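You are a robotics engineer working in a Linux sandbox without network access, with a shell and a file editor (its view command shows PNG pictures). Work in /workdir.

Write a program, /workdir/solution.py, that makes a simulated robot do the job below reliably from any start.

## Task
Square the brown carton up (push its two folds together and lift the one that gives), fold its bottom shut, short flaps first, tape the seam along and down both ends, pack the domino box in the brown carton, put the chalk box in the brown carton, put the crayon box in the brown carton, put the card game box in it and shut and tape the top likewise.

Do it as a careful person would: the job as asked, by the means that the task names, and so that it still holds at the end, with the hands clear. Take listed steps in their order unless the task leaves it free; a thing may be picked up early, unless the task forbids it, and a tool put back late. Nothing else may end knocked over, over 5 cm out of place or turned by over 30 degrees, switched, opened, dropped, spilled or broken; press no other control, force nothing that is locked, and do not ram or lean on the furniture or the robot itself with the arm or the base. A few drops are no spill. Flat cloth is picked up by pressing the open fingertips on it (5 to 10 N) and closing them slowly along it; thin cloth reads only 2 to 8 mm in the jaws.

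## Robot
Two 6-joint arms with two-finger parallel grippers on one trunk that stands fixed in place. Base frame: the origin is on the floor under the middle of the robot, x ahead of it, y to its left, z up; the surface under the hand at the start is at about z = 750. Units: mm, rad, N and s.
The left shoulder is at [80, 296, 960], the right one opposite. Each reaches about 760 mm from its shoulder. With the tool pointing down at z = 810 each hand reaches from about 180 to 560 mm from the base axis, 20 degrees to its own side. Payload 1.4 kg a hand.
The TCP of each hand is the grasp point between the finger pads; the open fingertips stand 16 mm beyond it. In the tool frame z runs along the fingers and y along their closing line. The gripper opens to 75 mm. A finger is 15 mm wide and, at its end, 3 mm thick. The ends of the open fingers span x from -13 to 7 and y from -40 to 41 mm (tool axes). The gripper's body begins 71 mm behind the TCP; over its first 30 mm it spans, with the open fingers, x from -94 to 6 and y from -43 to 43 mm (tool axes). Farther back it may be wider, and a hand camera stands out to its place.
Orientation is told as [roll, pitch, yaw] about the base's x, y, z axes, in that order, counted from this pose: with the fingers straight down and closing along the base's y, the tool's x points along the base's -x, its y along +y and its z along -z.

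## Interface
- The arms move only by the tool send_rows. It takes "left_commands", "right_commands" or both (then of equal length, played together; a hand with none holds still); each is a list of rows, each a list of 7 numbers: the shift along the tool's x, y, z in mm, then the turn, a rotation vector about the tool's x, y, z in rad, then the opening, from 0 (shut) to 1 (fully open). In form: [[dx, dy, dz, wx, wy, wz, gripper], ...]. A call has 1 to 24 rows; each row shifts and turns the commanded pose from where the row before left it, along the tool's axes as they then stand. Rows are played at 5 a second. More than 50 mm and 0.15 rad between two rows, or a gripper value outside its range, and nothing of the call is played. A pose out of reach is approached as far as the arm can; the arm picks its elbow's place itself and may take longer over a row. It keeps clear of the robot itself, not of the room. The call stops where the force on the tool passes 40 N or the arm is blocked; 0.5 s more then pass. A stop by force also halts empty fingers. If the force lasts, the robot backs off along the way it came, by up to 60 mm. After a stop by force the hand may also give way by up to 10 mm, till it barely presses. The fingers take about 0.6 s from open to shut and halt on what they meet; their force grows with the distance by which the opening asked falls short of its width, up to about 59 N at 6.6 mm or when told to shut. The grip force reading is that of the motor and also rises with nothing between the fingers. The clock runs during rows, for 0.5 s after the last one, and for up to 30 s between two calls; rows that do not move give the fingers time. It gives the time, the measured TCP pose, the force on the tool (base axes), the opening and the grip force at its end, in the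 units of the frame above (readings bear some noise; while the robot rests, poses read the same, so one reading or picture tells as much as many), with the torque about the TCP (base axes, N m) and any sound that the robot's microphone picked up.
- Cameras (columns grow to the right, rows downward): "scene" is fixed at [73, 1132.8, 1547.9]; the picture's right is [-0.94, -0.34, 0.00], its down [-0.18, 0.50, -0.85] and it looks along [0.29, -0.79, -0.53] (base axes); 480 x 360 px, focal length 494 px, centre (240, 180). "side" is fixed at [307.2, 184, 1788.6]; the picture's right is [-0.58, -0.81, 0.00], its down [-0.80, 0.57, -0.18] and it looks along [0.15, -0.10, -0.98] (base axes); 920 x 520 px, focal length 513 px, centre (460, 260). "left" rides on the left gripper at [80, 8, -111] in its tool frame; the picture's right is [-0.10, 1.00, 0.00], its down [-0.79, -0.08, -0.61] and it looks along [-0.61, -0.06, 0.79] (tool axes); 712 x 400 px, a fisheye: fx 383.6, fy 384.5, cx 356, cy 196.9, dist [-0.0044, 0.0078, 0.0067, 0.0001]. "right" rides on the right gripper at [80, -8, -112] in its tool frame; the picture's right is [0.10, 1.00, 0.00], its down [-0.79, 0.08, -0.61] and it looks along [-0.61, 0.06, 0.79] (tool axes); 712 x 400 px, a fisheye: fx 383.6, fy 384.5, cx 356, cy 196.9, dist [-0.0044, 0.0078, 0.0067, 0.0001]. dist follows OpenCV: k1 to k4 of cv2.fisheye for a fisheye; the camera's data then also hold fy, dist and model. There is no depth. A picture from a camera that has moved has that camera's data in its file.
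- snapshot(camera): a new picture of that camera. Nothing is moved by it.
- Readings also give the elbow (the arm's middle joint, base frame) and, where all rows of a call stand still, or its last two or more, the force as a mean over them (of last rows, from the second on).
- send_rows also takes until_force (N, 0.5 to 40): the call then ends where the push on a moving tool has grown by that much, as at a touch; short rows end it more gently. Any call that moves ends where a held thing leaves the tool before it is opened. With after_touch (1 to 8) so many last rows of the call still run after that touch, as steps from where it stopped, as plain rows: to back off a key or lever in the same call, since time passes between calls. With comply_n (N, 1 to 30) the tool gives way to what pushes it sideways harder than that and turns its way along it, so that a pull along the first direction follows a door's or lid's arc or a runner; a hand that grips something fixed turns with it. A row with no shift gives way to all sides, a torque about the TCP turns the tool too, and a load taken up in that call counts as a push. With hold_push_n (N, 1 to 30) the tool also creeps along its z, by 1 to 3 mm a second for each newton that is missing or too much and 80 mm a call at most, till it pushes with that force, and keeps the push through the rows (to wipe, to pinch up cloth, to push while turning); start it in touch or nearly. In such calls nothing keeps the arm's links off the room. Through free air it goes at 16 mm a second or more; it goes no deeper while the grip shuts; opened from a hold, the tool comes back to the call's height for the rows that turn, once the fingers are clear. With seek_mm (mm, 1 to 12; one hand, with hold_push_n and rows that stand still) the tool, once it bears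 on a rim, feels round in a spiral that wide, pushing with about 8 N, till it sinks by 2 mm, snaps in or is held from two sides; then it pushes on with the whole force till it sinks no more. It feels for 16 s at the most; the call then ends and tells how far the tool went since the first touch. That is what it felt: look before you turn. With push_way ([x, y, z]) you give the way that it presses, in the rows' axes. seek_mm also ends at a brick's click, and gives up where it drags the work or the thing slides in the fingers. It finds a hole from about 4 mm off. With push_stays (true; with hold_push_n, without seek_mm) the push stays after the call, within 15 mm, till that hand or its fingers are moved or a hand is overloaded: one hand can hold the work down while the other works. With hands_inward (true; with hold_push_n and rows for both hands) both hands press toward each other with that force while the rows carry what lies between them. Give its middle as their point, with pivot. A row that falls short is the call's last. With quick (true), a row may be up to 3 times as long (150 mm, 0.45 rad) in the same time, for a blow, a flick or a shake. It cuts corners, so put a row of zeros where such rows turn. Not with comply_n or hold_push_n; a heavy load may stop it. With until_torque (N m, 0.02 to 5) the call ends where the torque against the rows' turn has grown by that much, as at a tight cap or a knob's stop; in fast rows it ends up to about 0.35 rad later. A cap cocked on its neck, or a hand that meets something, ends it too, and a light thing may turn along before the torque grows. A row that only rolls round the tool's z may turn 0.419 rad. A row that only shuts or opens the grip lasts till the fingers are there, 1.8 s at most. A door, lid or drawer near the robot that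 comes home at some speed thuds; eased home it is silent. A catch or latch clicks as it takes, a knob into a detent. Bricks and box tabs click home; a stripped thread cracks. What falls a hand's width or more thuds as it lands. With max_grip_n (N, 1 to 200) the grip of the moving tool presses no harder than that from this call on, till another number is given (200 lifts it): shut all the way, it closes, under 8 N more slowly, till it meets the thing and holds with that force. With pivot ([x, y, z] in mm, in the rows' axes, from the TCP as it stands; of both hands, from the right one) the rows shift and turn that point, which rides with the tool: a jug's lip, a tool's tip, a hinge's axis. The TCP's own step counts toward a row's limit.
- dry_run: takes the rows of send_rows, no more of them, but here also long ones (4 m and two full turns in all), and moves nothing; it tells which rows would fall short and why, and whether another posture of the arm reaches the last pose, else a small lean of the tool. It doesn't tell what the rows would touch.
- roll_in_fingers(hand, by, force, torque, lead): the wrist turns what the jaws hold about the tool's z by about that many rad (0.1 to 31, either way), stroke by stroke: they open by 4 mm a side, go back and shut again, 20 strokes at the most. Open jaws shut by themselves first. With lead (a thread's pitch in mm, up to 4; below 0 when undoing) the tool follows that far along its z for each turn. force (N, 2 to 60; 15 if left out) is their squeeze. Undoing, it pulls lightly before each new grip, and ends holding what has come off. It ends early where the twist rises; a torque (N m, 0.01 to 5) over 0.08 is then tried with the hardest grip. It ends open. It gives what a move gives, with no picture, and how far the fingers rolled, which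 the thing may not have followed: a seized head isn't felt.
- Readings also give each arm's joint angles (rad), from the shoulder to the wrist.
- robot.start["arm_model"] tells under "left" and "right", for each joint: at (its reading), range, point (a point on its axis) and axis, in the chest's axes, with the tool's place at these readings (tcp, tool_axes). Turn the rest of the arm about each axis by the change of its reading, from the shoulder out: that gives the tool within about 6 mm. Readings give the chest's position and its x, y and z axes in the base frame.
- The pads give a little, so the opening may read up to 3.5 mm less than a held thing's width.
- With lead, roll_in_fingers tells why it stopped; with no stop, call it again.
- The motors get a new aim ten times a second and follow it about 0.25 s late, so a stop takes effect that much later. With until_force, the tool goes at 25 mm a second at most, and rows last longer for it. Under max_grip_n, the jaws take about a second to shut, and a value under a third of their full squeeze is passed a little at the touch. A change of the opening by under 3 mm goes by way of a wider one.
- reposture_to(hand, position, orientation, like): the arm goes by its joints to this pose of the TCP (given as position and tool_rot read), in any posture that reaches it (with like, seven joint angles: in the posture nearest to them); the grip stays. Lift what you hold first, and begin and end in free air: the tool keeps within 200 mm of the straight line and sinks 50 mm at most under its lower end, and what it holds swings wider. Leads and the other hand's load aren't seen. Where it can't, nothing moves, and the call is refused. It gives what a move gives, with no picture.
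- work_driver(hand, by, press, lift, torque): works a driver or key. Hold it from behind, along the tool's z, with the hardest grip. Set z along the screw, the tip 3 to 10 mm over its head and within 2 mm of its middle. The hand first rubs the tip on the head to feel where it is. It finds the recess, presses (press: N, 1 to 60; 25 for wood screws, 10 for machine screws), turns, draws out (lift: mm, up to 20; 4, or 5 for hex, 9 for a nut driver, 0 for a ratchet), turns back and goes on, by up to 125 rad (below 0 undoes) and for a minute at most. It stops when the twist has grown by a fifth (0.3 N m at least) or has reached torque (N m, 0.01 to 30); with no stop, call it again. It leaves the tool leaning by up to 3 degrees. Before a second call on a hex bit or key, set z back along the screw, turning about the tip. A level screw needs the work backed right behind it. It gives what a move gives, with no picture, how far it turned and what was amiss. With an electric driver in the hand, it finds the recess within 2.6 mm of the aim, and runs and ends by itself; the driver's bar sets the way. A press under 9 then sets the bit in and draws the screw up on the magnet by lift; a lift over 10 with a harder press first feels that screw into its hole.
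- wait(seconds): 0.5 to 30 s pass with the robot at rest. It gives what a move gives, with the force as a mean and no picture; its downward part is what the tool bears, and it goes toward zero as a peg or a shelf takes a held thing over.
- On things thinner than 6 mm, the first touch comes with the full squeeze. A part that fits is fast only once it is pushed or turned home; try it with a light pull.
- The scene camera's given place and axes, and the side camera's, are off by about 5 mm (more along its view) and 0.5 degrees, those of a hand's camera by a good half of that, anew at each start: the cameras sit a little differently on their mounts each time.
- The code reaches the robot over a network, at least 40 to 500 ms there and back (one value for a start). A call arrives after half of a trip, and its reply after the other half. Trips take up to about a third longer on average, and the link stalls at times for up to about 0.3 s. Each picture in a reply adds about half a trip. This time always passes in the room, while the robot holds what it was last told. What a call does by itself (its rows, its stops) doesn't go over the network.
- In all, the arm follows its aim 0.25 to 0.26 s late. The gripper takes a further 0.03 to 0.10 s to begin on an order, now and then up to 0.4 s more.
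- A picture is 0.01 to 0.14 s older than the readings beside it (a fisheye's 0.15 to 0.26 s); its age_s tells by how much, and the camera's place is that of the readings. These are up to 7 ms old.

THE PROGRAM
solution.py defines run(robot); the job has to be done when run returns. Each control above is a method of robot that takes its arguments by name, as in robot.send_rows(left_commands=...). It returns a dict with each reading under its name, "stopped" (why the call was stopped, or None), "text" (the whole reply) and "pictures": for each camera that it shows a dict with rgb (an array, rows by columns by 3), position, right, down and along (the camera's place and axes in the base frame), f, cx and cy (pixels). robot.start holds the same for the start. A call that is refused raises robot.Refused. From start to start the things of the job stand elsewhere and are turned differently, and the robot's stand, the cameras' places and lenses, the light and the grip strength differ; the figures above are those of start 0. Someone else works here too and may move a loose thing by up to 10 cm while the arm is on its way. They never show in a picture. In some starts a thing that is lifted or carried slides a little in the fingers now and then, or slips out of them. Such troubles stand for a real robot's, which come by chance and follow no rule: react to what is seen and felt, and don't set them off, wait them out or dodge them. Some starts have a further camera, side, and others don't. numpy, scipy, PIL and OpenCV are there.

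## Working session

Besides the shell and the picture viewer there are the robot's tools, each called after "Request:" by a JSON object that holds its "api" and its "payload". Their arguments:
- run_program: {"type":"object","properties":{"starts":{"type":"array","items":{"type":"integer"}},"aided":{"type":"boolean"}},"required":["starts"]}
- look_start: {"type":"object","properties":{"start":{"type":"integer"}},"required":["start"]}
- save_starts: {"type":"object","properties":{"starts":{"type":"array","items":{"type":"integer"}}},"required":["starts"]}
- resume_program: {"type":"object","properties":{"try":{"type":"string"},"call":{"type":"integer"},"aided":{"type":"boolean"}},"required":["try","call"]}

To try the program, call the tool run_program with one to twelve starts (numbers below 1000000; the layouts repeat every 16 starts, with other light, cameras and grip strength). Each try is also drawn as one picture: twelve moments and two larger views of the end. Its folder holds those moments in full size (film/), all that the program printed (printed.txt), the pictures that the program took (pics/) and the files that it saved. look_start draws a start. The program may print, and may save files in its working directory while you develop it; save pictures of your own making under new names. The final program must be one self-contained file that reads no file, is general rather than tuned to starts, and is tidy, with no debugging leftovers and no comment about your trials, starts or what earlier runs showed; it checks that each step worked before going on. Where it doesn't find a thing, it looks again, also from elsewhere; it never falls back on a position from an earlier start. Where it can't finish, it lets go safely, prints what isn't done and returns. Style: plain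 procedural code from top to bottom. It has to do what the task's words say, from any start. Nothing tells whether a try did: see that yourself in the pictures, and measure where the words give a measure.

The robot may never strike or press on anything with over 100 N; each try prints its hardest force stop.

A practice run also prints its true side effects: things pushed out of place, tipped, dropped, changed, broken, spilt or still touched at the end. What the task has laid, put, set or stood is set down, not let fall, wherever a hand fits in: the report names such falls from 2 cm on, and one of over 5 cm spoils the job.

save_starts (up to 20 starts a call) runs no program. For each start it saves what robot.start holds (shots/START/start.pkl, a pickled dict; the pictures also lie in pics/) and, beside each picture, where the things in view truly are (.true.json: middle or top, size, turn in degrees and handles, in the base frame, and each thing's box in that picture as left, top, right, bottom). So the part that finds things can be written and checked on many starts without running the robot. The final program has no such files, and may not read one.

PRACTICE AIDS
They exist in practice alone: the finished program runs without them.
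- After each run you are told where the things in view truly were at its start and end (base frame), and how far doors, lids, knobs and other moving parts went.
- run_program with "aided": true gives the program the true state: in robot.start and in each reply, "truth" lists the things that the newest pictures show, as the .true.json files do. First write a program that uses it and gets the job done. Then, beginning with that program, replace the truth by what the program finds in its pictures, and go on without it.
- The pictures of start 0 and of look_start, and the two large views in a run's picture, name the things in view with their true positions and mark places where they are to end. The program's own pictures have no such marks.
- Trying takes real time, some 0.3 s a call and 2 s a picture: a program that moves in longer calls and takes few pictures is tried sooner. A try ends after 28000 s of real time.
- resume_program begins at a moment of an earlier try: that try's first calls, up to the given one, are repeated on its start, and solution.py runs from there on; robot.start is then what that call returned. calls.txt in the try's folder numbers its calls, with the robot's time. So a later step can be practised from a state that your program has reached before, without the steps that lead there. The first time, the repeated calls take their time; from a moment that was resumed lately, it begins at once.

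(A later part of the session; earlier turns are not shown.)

View /workdir/v/a.png

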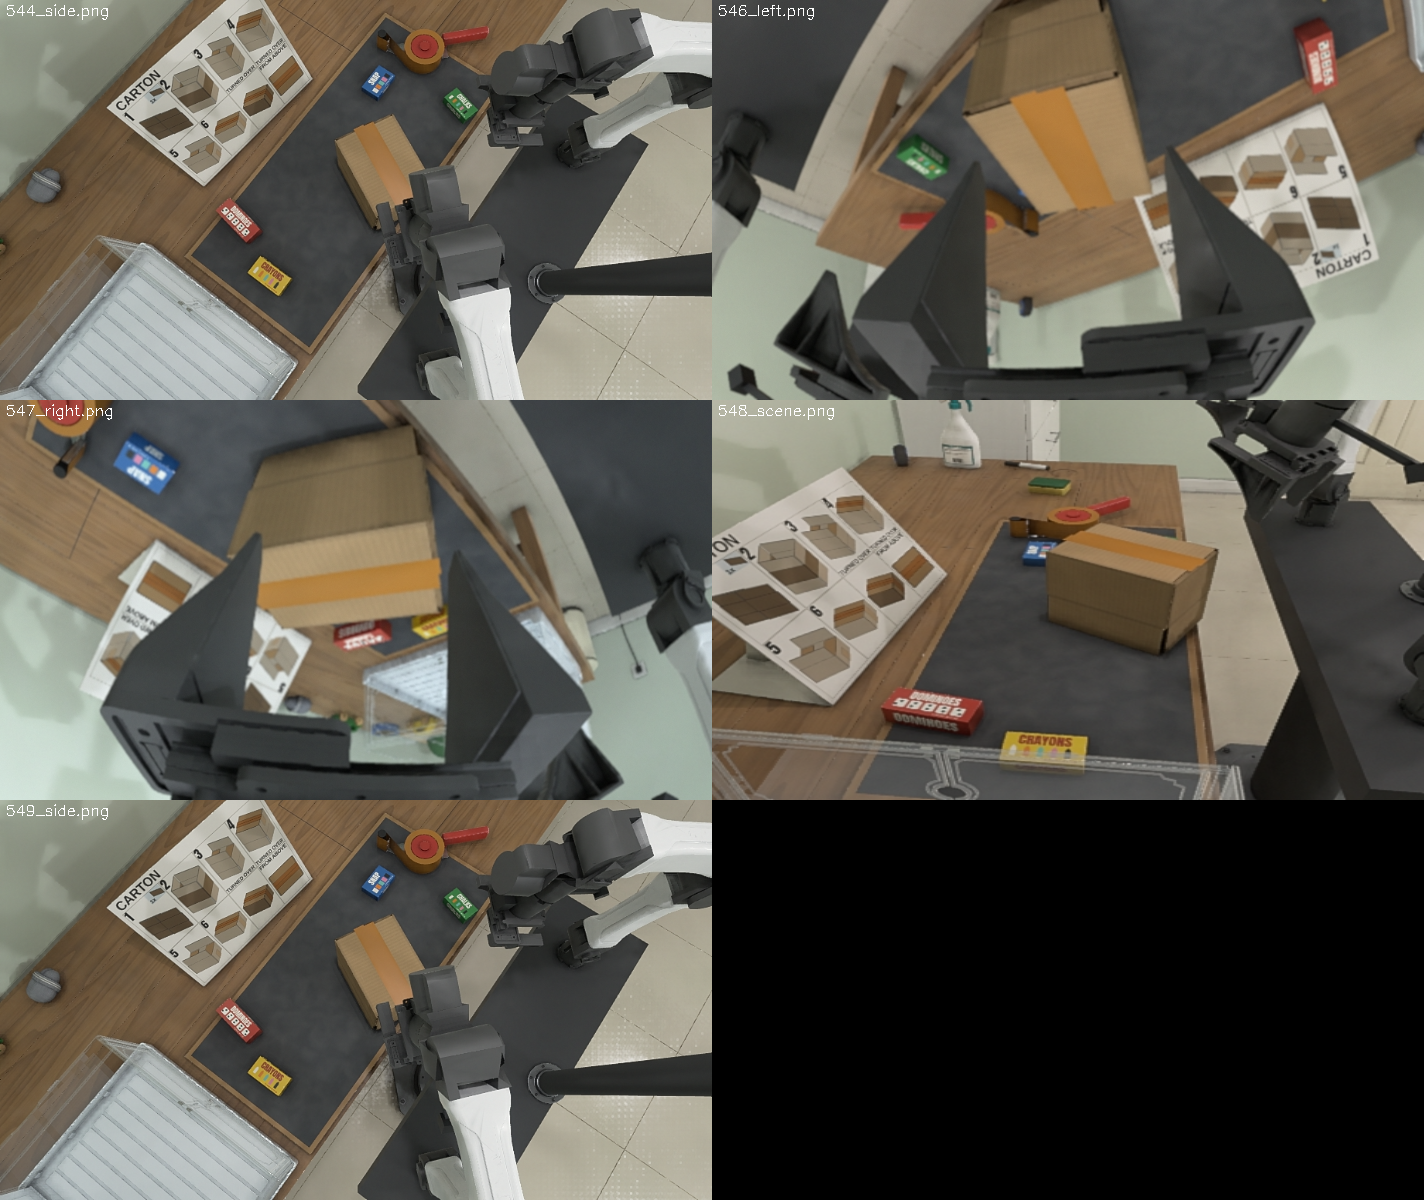

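```bash
cd /workdir; ls; wc -l src/*.py solution.py; cat src/a_motion.py
```

```text
dev
pics
runs
shots
solution.py
src
src_v1
src_v2
src_v3
src_v4
src_v5
src_v6
src_v7
src_v8
start0
v
   480 src/a_motion.py
   596 src/b_vision.py
  1002 src/c_steps.py
  2073 solution.py
  4151 total
"""Squares up a flat carton, tapes its bottom, packs four boxes in it and tapes its top.

Lengths are in mm, forces in N and angles in degrees, apart from joint angles (rad).
An aim is (position, axes, opening, force): a pose of a hand and the force it is to exert there.
"""
import re
from contextlib import suppress
from functools import partial
from itertools import chain, product
from math import acos, asin, atan2, cos, degrees, hypot, pi, radians, sin

import cv2
import numpy as np
from scipy.linalg import block_diag
from scipy.spatial.transform import Rotation

ZERO = np.zeros(3)
UP = np.array([0., 0., 1.])
HANDS = ('left', 'right')
CAMERAS = HANDS + ('scene', 'side')
SIDE = {'left': 1, 'right': -1}

ARM_BASE = {'left': np.array([60., 300., 960.]), 'right': np.array([60., -300., 960.])}
JOINT_LOW = np.array([-2.58, -1.536, 0.35, -1.536, -1.536, -2.059])
JOINT_HIGH = np.array([2.58, 2.059, 3.054, 1.536, 1.536, 2.059])
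JOINT_STIFFNESS = np.array([80., 80., 80., 10., 10., 10.])
MOST_JOINT_LAG = 0.44
STRAIGHT_ELBOW = atan2(60, 245)
GAUGED_JOINTS = np.array([0., 0.8, 1.1, 1.24, 0., 0.])
WRIST_TO_TCP = np.array([44., 0., 166.3])
HAND_OUTLINE = np.array([(x, y, z) for x in (-94, -44, 6) for y in (-43, 43) for z in (-71, -101)]
                        + [(x, y, z) for x, z in ((98, -105), (98, -135), (-94, -55), (-50, -30)) for y in (-14, 14)]
                        + [(40, 0, -117), (-80, 0, -170), (-10, 0, -170), (-44, 0, -235), (0, 40, 16), (0, -40, 16)], float)
BEAM = (np.array([40., 0., 0.]), 0., (240., 840.), 885.)
NOTHING = (ZERO, 0., (1., 1.), 0.)

BOARD_TOP = 759.
BOARD_SIZE = (400., 880.)
LENGTH, WIDTH, HEIGHT, FLAP = 203.4, 143.4, 94., 70.
# The carton's postures; those in which it stands are told by the height of its middle.
LYING, ON_SIDE, BOTTOM_UP_Z, UPRIGHT_Z = 'lying', 'on its side', BOARD_TOP + 121, BOARD_TOP + 52.3
TAPING_HEADING = 153.
CREASE_TIME = 8.
CLAMP_FORCE = 6.
BOX_GRIP = 30.
BOXES = {'domino box': (115., 46., 36.), 'chalk box': (85., 45., 30.),
         'crayon box': (95., 50., 28.), 'card game box': (82., 54., 24.)}
# For each box: its place along the carton, and the hand's pitch as it grips.
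PACKING = {'domino box': (58., 8), 'chalk box': (-58., 20), 'crayon box': (0., 20), 'card game box': (0., 0)}

GUN_HUB = np.array([-110., 57.5, 0.])
GUN_HANDLE = np.array([-195., 32., -3.])
GUN_OUTLINE = np.array([(x, y, z) for x, y in ((12, 0), (-12, 35), (-60, 80), (-110, 112), (-110, 0), (-290, 32))
                        for z in (-25, 25)], float)
GUN_LYING_Z = BOARD_TOP + 27

# Brightness, warmth (red against blue) and greenness of a colour.
CHANNELS = np.array([[1, 1, 1], [1, 0, -1], [-0.577, 1.154, -0.577]])
# Hue, its tolerance, and the least strength of a colour.
COLOURS = {'cardboard': (2, 20, 0.085), 'tape': (1, 10, 0.235), 'red': (-26, 13, 0.2), 'domino box': (-26, 14, 0.16),
           'chalk box': (95, 30, 0.08), 'crayon box': (20, 11, 0.24), 'card game box': (185, 25, 0.1)}
# Things whose outline is found by their hue; of the others, edges of any kind are taken.
EDGE_HUES = {'mat': 180, **{colour: COLOURS[colour][0] for colour in ('red', *BOXES)}}
# How far a camera may be off: in its mount (place, turn) and its arm's joints, and from one picture to the next.
FIXED_FAULTS = np.array([3., 3., 5., 0.35, 0.35, 0.35, 0, 0, 0, 0, 0, 0])
HAND_FAULTS = np.array([2., 2., 3., 0.25, 0.25, 0.25, 0.35, 0.25, 0.5, 2.2, 1.6, 2.])
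FIXED_JITTER, HAND_JITTER = np.repeat([1., 0.08], 3), np.repeat([2., 0.4], 3)
# Joint angles of the left arm from which its camera overlooks the board; the right arm takes the mirror image.
LOOKOUTS = np.array([(-0.3, 0., 1.6, 1.45, 0., 0.), (-0.15, -0.15, 1.95, 1.5, 0., 0.), (-0.2, 0.2, 1.6, 1.45, 0.35, -0.9),
                     (-0.35, 0.1, 1.6, 1.5, -0.3, 0.8), (-0.35, 0.5, 1.5, 1.3, 0., 0.), (0.1, 0., 1.5, 1.5, 0., 0.)])
NO_SHAPE = np.zeros((0, 4, 3))
LINK = 45 * np.vstack([np.eye(3), -np.eye(3), np.array(list(product((-0.6, 0.6), repeat=3)))])

arms = {}
world = {}


class Trouble(Exception):
    """A step could not be carried through."""


class Stopped(Trouble):
    """A move could not be made to its end."""


# ---------------------------------------------------------------- geometry

def vec(*parts):
    return np.array(parts, float)


def unit(v):
    return v / np.linalg.norm(v)


def flat(v):
    return vec(v[0], v[1], 0)


def bearing(v):
    return degrees(atan2(v[1], v[0]))


def heading(angle):
    return vec(cos(radians(angle)), sin(radians(angle)), 0)


def wrapped(angle, period=360.):
    return (angle + period / 2) % period - period / 2


def about_x(angle):
    c, s = cos(radians(angle)), sin(radians(angle))
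    return np.array([[1, 0, 0], [0, c, -s], [0, s, c]])


def about_y(angle):
    c, s = cos(radians(angle)), sin(radians(angle))
    return np.array([[c, 0, s], [0, 1, 0], [-s, 0, c]])


def about_z(angle):
    c, s = cos(radians(angle)), sin(radians(angle))
    return np.array([[c, -s, 0], [s, c, 0], [0, 0, 1]])


def about(axis, angle):
    return Rotation.from_rotvec(axis * radians(angle)).as_matrix()


def turn_between(a, b):
    return Rotation.from_matrix(a.T @ b).as_rotvec()


def blend(a, b, share):
    return a @ Rotation.from_rotvec(turn_between(a, b) * share).as_matrix()


def axes(z, x):
    z = unit(z)
    x = unit(x - z * (x @ z))
    return np.column_stack([x, np.cross(z, x), z])


def block(low, high):
    return np.array([(x, y, z) for x in (low[0], high[0]) for y in (low[1], high[1]) for z in (low[2], high[2])], float)


def box_corners(name, centre, yaw):
    length, width, height = world['sizes'][name]
    return flat(centre) + block((-length / 2, -width / 2, BOARD_TOP), (length / 2, width / 2, BOARD_TOP + height)) @ about_z(yaw).T


def leaning(way, lean):
    """Tool axes that point down and by lean toward way, with the camera on the low side."""
    return axes(way * sin(radians(lean)) - UP * cos(radians(lean)), -way - UP * 0.5)


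def fingertip(point, tool, opening=0., force=ZERO, edge=-3.):
    """The aim that puts the fingers' ends, at x = edge, on a point."""
    return point - tool @ vec(edge, 0, 16), tool, opening, force


def shifted(aim, shift):
    return aim[0] + shift, aim[1], aim[2], ZERO


def backed(aim, distance):
    return shifted(aim, -aim[1][:, 2] * distance)


# ---------------------------------------------------------------- arm model

def arm_chain(hand, joints):
    """Pose of the tool, and each joint's axis and a point on it."""
    j = np.degrees(joints)
    turret = about_z(j[0])
    shoulder = ARM_BASE[hand] + turret[:, 0] * 20
    elbow = shoulder + (turret @ about_y(j[1]))[:, 2] * 264
    fore = elbow + turret @ about_y(j[1] + j[2]) @ vec(-60, 0, 245)
    pitched = turret @ about_y(j[1] + j[2] + j[3])
    wrist = fore + pitched[:, 2] * 74
    tool = pitched @ about_x(j[4]) @ about_z(j[5])
    hinges = [(UP, ARM_BASE[hand]), (turret[:, 1], shoulder), (turret[:, 1], elbow), (turret[:, 1], fore),
              (pitched[:, 0], wrist), (tool[:, 2], wrist)]
    return wrist + tool @ WRIST_TO_TCP, tool, hinges


def arm_joints(hand, position, tool):
    """Joint angles for a pose; for a pose that is too far off, the elbow is bent past straight."""
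    wrist = position - tool @ WRIST_TO_TCP - ARM_BASE[hand]
    local = about_z(-bearing(wrist)) @ tool
    sway = -asin(min(1., max(-1., local[1, 2])))
    pitch = atan2(local[0, 2], local[2, 2])
    rest = (about_y(degrees(pitch)) @ about_x(degrees(sway))).T @ local
    out, high = hypot(wrist[0], wrist[1]) - 20 - 74 * sin(pitch), wrist[2] - 74 * cos(pitch)
    upper, fore = 264., hypot(245, 60)
    stretch = (out ** 2 + high ** 2 - upper ** 2 - fore ** 2) / (2 * upper * fore)
    bend = acos(min(1., max(-1., stretch))) - max(0., stretch - 1)
    shoulder = atan2(out, high) - atan2(fore * sin(bend), upper + fore * cos(bend))
    elbow = bend + STRAIGHT_ELBOW
    return vec(radians(bearing(wrist)), shoulder, elbow, wrapped(pitch - shoulder - elbow, 2 * pi), sway, atan2(rest[1, 0], rest[0, 0]))


def margin(hand, aim):
    """How far, in rad, the joints keep from their limits at an aim; of the arm's spare length, 50 mm count as 1 rad."""
    joints = arm_joints(hand, aim[0], aim[1]) - np.radians(world['faults'][hand][6:])
    spare, bend = np.minimum(joints - JOINT_LOW, JOINT_HIGH - joints), joints[2] - STRAIGHT_ELBOW
    return min(*spare[[0, 1, 3, 4, 5]], JOINT_HIGH[2] - joints[2], 2.6 * bend, 1.3 * bend ** 2)


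def within_reach(hand, aim, axis=None):
    """The aim, tilted outward about the fingers' ends by as little as the arm needs."""
    tip = aim[0] + aim[1][:, 2] * 16
    if axis is None:
        axis = np.cross(unit(flat(tip - ARM_BASE[hand])), UP)
    tried = []
    for tilt in range(0, 60, 3):
        tool = about(axis, tilt) @ aim[1]
        tried.append((tip - tool[:, 2] * 16, tool, aim[2], aim[3]))
        if margin(hand, tried[-1]) > 0.2:
            break
    return max(tried, key=partial(margin, hand))


def arm_errors(hand):
    """By how much the joints truly stand beyond their readings, and the shift that hides this where the arm was gauged."""
    offsets = np.radians(world['faults'][hand][6:])
    return offsets, arm_chain(hand, GAUGED_JOINTS)[0] - arm_chain(hand, GAUGED_JOINTS + offsets)[0]


def sprung_pose(hand, aim):
    """The pose to command so that the soft joints reach the aim, give its force and carry the hand's load."""
    position, tool, _, force = aim
    load, torque = arms['load'][hand], ZERO
    if load is not None:
        weight, centre, contact = load
        torque = np.cross(tool @ centre, UP * weight) + np.cross(tool @ contact, force)
        force = force + UP * weight
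    offsets, shift = arm_errors(hand)
    joints = arm_joints(hand, position - shift, tool)
    efforts = [axis @ (np.cross(position - point, force) + torque) / 1000 for axis, point in arm_chain(hand, joints)[2]]
    joints = joints + np.array(efforts) / JOINT_STIFFNESS - offsets
    joints += vec(0, -0.5, 1, -0.5, 0, 0) * max(0., JOINT_LOW[2] + 0.01 - joints[2])
    return arm_chain(hand, np.clip(joints, JOINT_LOW + 0.01, JOINT_HIGH - 0.01))[:2]


def hardest_push(hand, way):
    """The force along a way at which a joint would lag so far that the arm counts as blocked."""
    position, tool = arms['aim'][hand][:2]
    hinges = arm_chain(hand, arm_joints(hand, position, tool))[2]
    levers = np.abs([axis @ np.cross(position - point, way) / 1000 for axis, point in hinges])
    return MOST_JOINT_LAG / (levers / JOINT_STIFFNESS).max()


# ---------------------------------------------------------------- moving

def read_pose(hand):
    reply = arms['reply']
    tool = Rotation.from_euler('xyz', reply[hand + '_tool_rot']).as_matrix() @ np.diag([-1., 1., -1.])
    return np.array(reply[hand + '_position'], float), tool


def pose(hand):
    offsets, shift = arm_errors(hand)
    position, tool, _ = arm_chain(hand, arm_joints(hand, *read_pose(hand)) + offsets)
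    return position + shift, tool


def tip_position(hand):
    position, tool = pose(hand)
    return position + tool @ vec(-3, 0, 16)


def jaw_width(hand):
    return arms['reply'][hand + '_gripper_width']


def accept_pose(hand, opening):
    arms['sent'][hand] = read_pose(hand)
    arms['aim'][hand] = (*pose(hand), opening, ZERO)


def regain_pose(hand):
    """After a stop the commanded pose is known only roughly; set it anew, in free air."""
    if hand not in arms['astray']:
        return
    position, tool = sprung_pose(hand, arms['aim'][hand])
    angles = Rotation.from_matrix(tool @ np.diag([-1., 1., -1.])).as_euler('xyz')
    with suppress(arms['robot'].Refused):
        arms['reply'] = arms['robot'].reposture_to(hand=hand, position=position.tolist(), orientation=angles.tolist(),
                                                   like=list(arms['reply'][hand + '_joint angles']))
        arms['sent'][hand] = position, tool
        arms['astray'].discard(hand)


def move(step=30., rest=0, turn=0.12, grip_force=None, **ways):
    """Lead the named hands together through their lists of aims, in rows of at most step mm."""
    rows = {hand: [arms['aim'][hand]] for hand in ways}
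    for leg in range(max(len(way) for way in ways.values())):
        spans = {hand: (rows[hand][-1], way[min(leg, len(way) - 1)]) for hand, way in ways.items()}
        count = 1
        for hand, (a, b) in spans.items():
            start, end = sprung_pose(hand, a), sprung_pose(hand, b)
            count = max(count, int(np.linalg.norm(end[0] - start[0]) / step + 0.999),
                        int(np.linalg.norm(turn_between(start[1], end[1])) / turn + 0.999))
        for hand, (a, b) in spans.items():
            opening = a[2] if b[2] is None else b[2]
            rows[hand] += [(a[0] + (b[0] - a[0]) * k, blend(a[1], b[1], k), opening, a[3] + (b[3] - a[3]) * k)
                           for k in np.arange(1, count + 1) / count]
    for hand in ways:
        rows[hand] = rows[hand][1:] + [rows[hand][-1]] * rest
        if min(margin(hand, aim) for aim in rows[hand]) < -0.12:
            raise Stopped(f'the {hand} hand cannot reach')
    for first in range(0, max(map(len, rows.values())), 24):
        if not play({hand: rows[hand][first:first + 24] for hand in ways}, grip_force):
            if max(np.linalg.norm(arms['aim'][hand][0] - rows[hand][-1][0]) for hand in ways) > 30:
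                raise Stopped('an arm fell short')
            return


def move_both(stations, **pace):
    move(**{hand: [station[hand] for station in stations] for hand in HANDS}, **pace)


def rows_to_commands(hand, rows):
    """The robot's commands for rows of aims, and the poses that it is told by them."""
    commands, poses = [], []
    position, tool = arms['sent'][hand]
    for aim in rows:
        target = sprung_pose(hand, aim)
        shift, turn = tool.T @ (target[0] - position), turn_between(tool, target[1])
        shift *= min(1., 49.5 / (np.linalg.norm(shift) + 1e-9))
        turn *= min(1., 0.149 / (np.linalg.norm(turn) + 1e-9))
        position, tool = position + tool @ shift, tool @ Rotation.from_rotvec(turn).as_matrix()
        commands.append([*map(float, shift), *map(float, turn), float(aim[2])])
        poses.append((position, tool))
    return commands, poses


def play(rows, grip_force):
    """Send one call's rows of aims; gives whether all of them were reached."""
    call, poses = {'max_grip_n': grip_force} if grip_force else {}, {}
    for hand in rows:
        call[hand + '_commands'], poses[hand] = rows_to_commands(hand, rows[hand])
    reply = arms['reply'] = arms['robot'].send_rows(**call)
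    short = re.search(r'out of reach\D*(\d+)', reply['text'])
    last = int(short[1]) - 1 if short else -1
    for hand in rows:
        arms['aim'][hand], arms['sent'][hand] = rows[hand][last], poses[hand][last]
        if reply['stopped']:
            accept_pose(hand, rows[hand][last][2])
        for distance, angle in re.findall(hand + r' hand out of reach.*?short by ([\d.]+) mm and ([\d.]+)', reply['text']):
            (sent, sent_tool), (reached, tool) = arms['sent'][hand], read_pose(hand)
            arms['sent'][hand] = (sent + (reached - sent) * min(1., float(distance) / (np.linalg.norm(reached - sent) + 1e-6)),
                                  blend(sent_tool, tool, min(1., float(angle) / (np.linalg.norm(turn_between(sent_tool, tool)) + 1e-6))))
    if short or reply['stopped']:
        arms['astray'] = set(HANDS)
    if short and "robot's body" in reply['text']:
        arms['caution'] += 4
    if reply['stopped']:
        raise Stopped(reply['stopped'])
    return not short


def distance_to_block(points, centre, yaw, size, top):
    """How far each point lies outside an upright block; below 0 it is inside."""
    local = (points - flat(centre)) @ about_z(yaw)
    beyond = np.stack([abs(local[..., 0]) - size[0] / 2, abs(local[..., 1]) - size[1] / 2, local[..., 2] - top], -1)
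    return np.linalg.norm(np.maximum(beyond, 0), axis=-1) + np.minimum(beyond.max(axis=-1), 0)


def left_fence():
    """The room left of the board, where tall things stand."""
    if world['board'] is None:
        return NOTHING
    centre, yaw = world['board']
    return centre + about_z(yaw) @ vec(100, BOARD_SIZE[1] / 2 + 225, 0), yaw, (560., 400.), 990.


def hand_points(hand, position, tool):
    return position + np.vstack([HAND_OUTLINE, *arms['held'][hand]]) @ tool.T


def curve(controls, shares):
    a, b, c, d = controls
    return [a * (1 - k) ** 3 + 3 * b * k * (1 - k) ** 2 + 3 * c * k * k * (1 - k) + d * k ** 3 for k in shares]


def free_way(hand, goal, other_way):
    """Control points, in joint angles, of a way to an aim that bows up or aside as far as the obstacles need."""
    a, d = arm_joints(hand, *arms['aim'][hand][:2]), arm_joints(hand, *goal[:2])
    shares = np.linspace(0, 1, 16)
    other = HANDS[hand == 'left']
    others = np.array([hand_points(other, *arm_chain(other, joints)[:2]) for joints in curve(other_way, shares)])

    def cost(controls):
        way = curve(controls, shares)
        points = np.array([hand_points(hand, *arm_chain(hand, joints)[:2]) for joints in way])
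        rooms = [distance_to_block(points, *obstacle).min(axis=1) for obstacle in (BEAM, world['bulk'], left_fence())]
        rooms.append(points[..., 2].min(axis=1) - BOARD_TOP - 60)
        rooms.append(np.linalg.norm(points[:, :, None] - others[:, None], axis=3).min(axis=(1, 2)) - 40)
        return (np.maximum(0, 40 - np.array(rooms)) ** 2).sum() + 60 * np.linalg.norm(np.diff(way, axis=0), axis=1).sum()

    def options(joints, toward):
        plain = joints + (toward - joints) / 3
        bows = [vec(turn, -rise, -rise * bend, rise * (1 + bend) * keep, 0, 0) for turn in (0, 0.4, -0.4)
                for rise, bend, keep in ((0, 0, 0), (0.4, 0, 1), (0.3, 1, 0.5), (0.7, 0.3, 0.7))]
        return [plain] + [np.clip(joints + bow, JOINT_LOW + 0.05, JOINT_HIGH - 0.05) for bow in bows[1:]]

    controls = [a, options(a, d)[0], options(d, a)[0], d]
    for _ in range(2):
        controls = min(([a, b, controls[2], d] for b in options(a, d)), key=cost)
        controls = min(([a, controls[1], c, d] for c in options(d, a)), key=cost)
    return controls


def swing(**goals):
    """Take the named hands to their aims by the joints, through free air."""
    ways = {}
    for hand in HANDS:
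        goal = goals.get(hand, arms['aim'][hand])
        ways[hand] = np.linspace(arm_joints(hand, *arms['aim'][hand][:2]), arm_joints(hand, *goal[:2]), 4)
    fine = np.linspace(0, 1, 60)
    effort = 1e-6
    for hand, goal in goals.items():
        ways[hand] = free_way(hand, goal, ways[HANDS[hand == 'left']])
        poses = [arm_chain(hand, joints)[:2] for joints in curve(ways[hand], fine)]
        effort = np.maximum(effort, [max(np.linalg.norm(b[0] - a[0]) / 42, np.linalg.norm(turn_between(a[1], b[1])) / 0.135)
                                     for a, b in zip(poses, poses[1:])])
    done = np.concatenate([[0], np.cumsum(effort)])
    shares = np.interp(np.linspace(0, done[-1], int(done[-1]) + 2)[1:], done, fine)
    move(step=48, turn=0.147, **{hand: [(*arm_chain(hand, joints)[:2], goal[2], ZERO) for joints in curve(ways[hand], shares)]
                                 for hand, goal in goals.items()})
    for hand in goals:
        regain_pose(hand)


def settle(hand, aim, slack=2.):
    """Work off the joints' friction until the hand stands at the aim; gives the offset that it took."""
    offset = arms['aim'][hand][0] - aim[0]
    for _ in range(3):
        error = aim[0] - pose(hand)[0]
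        if np.linalg.norm(error) < slack or np.linalg.norm(offset + error) > 20 or margin(hand, shifted(aim, offset + error)) < -0.1:
            break
        offset = offset + error
        move(**{hand: [shifted(aim, offset)]})
    return offset


def set_jaws(hand, opening, force=None):
    position, tool, _, push = arms['aim'][hand]
    move(rest=1, grip_force=force, **{hand: [(position, tool, opening, push)]})


def dwell(seconds):
    arms['reply'] = arms['robot'].wait(seconds=seconds)


def watch_aim(hand, spot):
    """A raised pose, clear of the work, from which the hand's camera overlooks a spot."""
    joints = vec(radians(bearing(spot - ARM_BASE[hand])), -0.15, np.interp(world['bulk'][3], [870, 1000], [1.62, 1.4]), 1.47, 0, 0)
    return (*arm_chain(hand, joints)[:2], 1., ZERO)


def withdraw(*hands):
    swing(**{hand: watch_aim(hand, world['spot']) for hand in hands})


def make_way(hand, goal):
    """Turn the other arm aside if it stands where this one has to reach."""
    other = HANDS[hand == 'left']
    own = np.vstack([np.linspace(ARM_BASE[hand], goal[0], 12), goal[0] + HAND_OUTLINE @ goal[1].T / 2])

    def room(aim):
        return np.linalg.norm((hand_points(other, *aim[:2])[:, None] - own)[..., :2], axis=2).min()

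    if room(arms['aim'][other]) < 130:
        aims = [watch_aim(other, ARM_BASE[other] + heading(SIDE[hand] * turn)) for turn in (40, 30, 20, 10, 0)]
        swing(**{other: next((aim for aim in aims if room(aim) > 140), aims[-1])})
```

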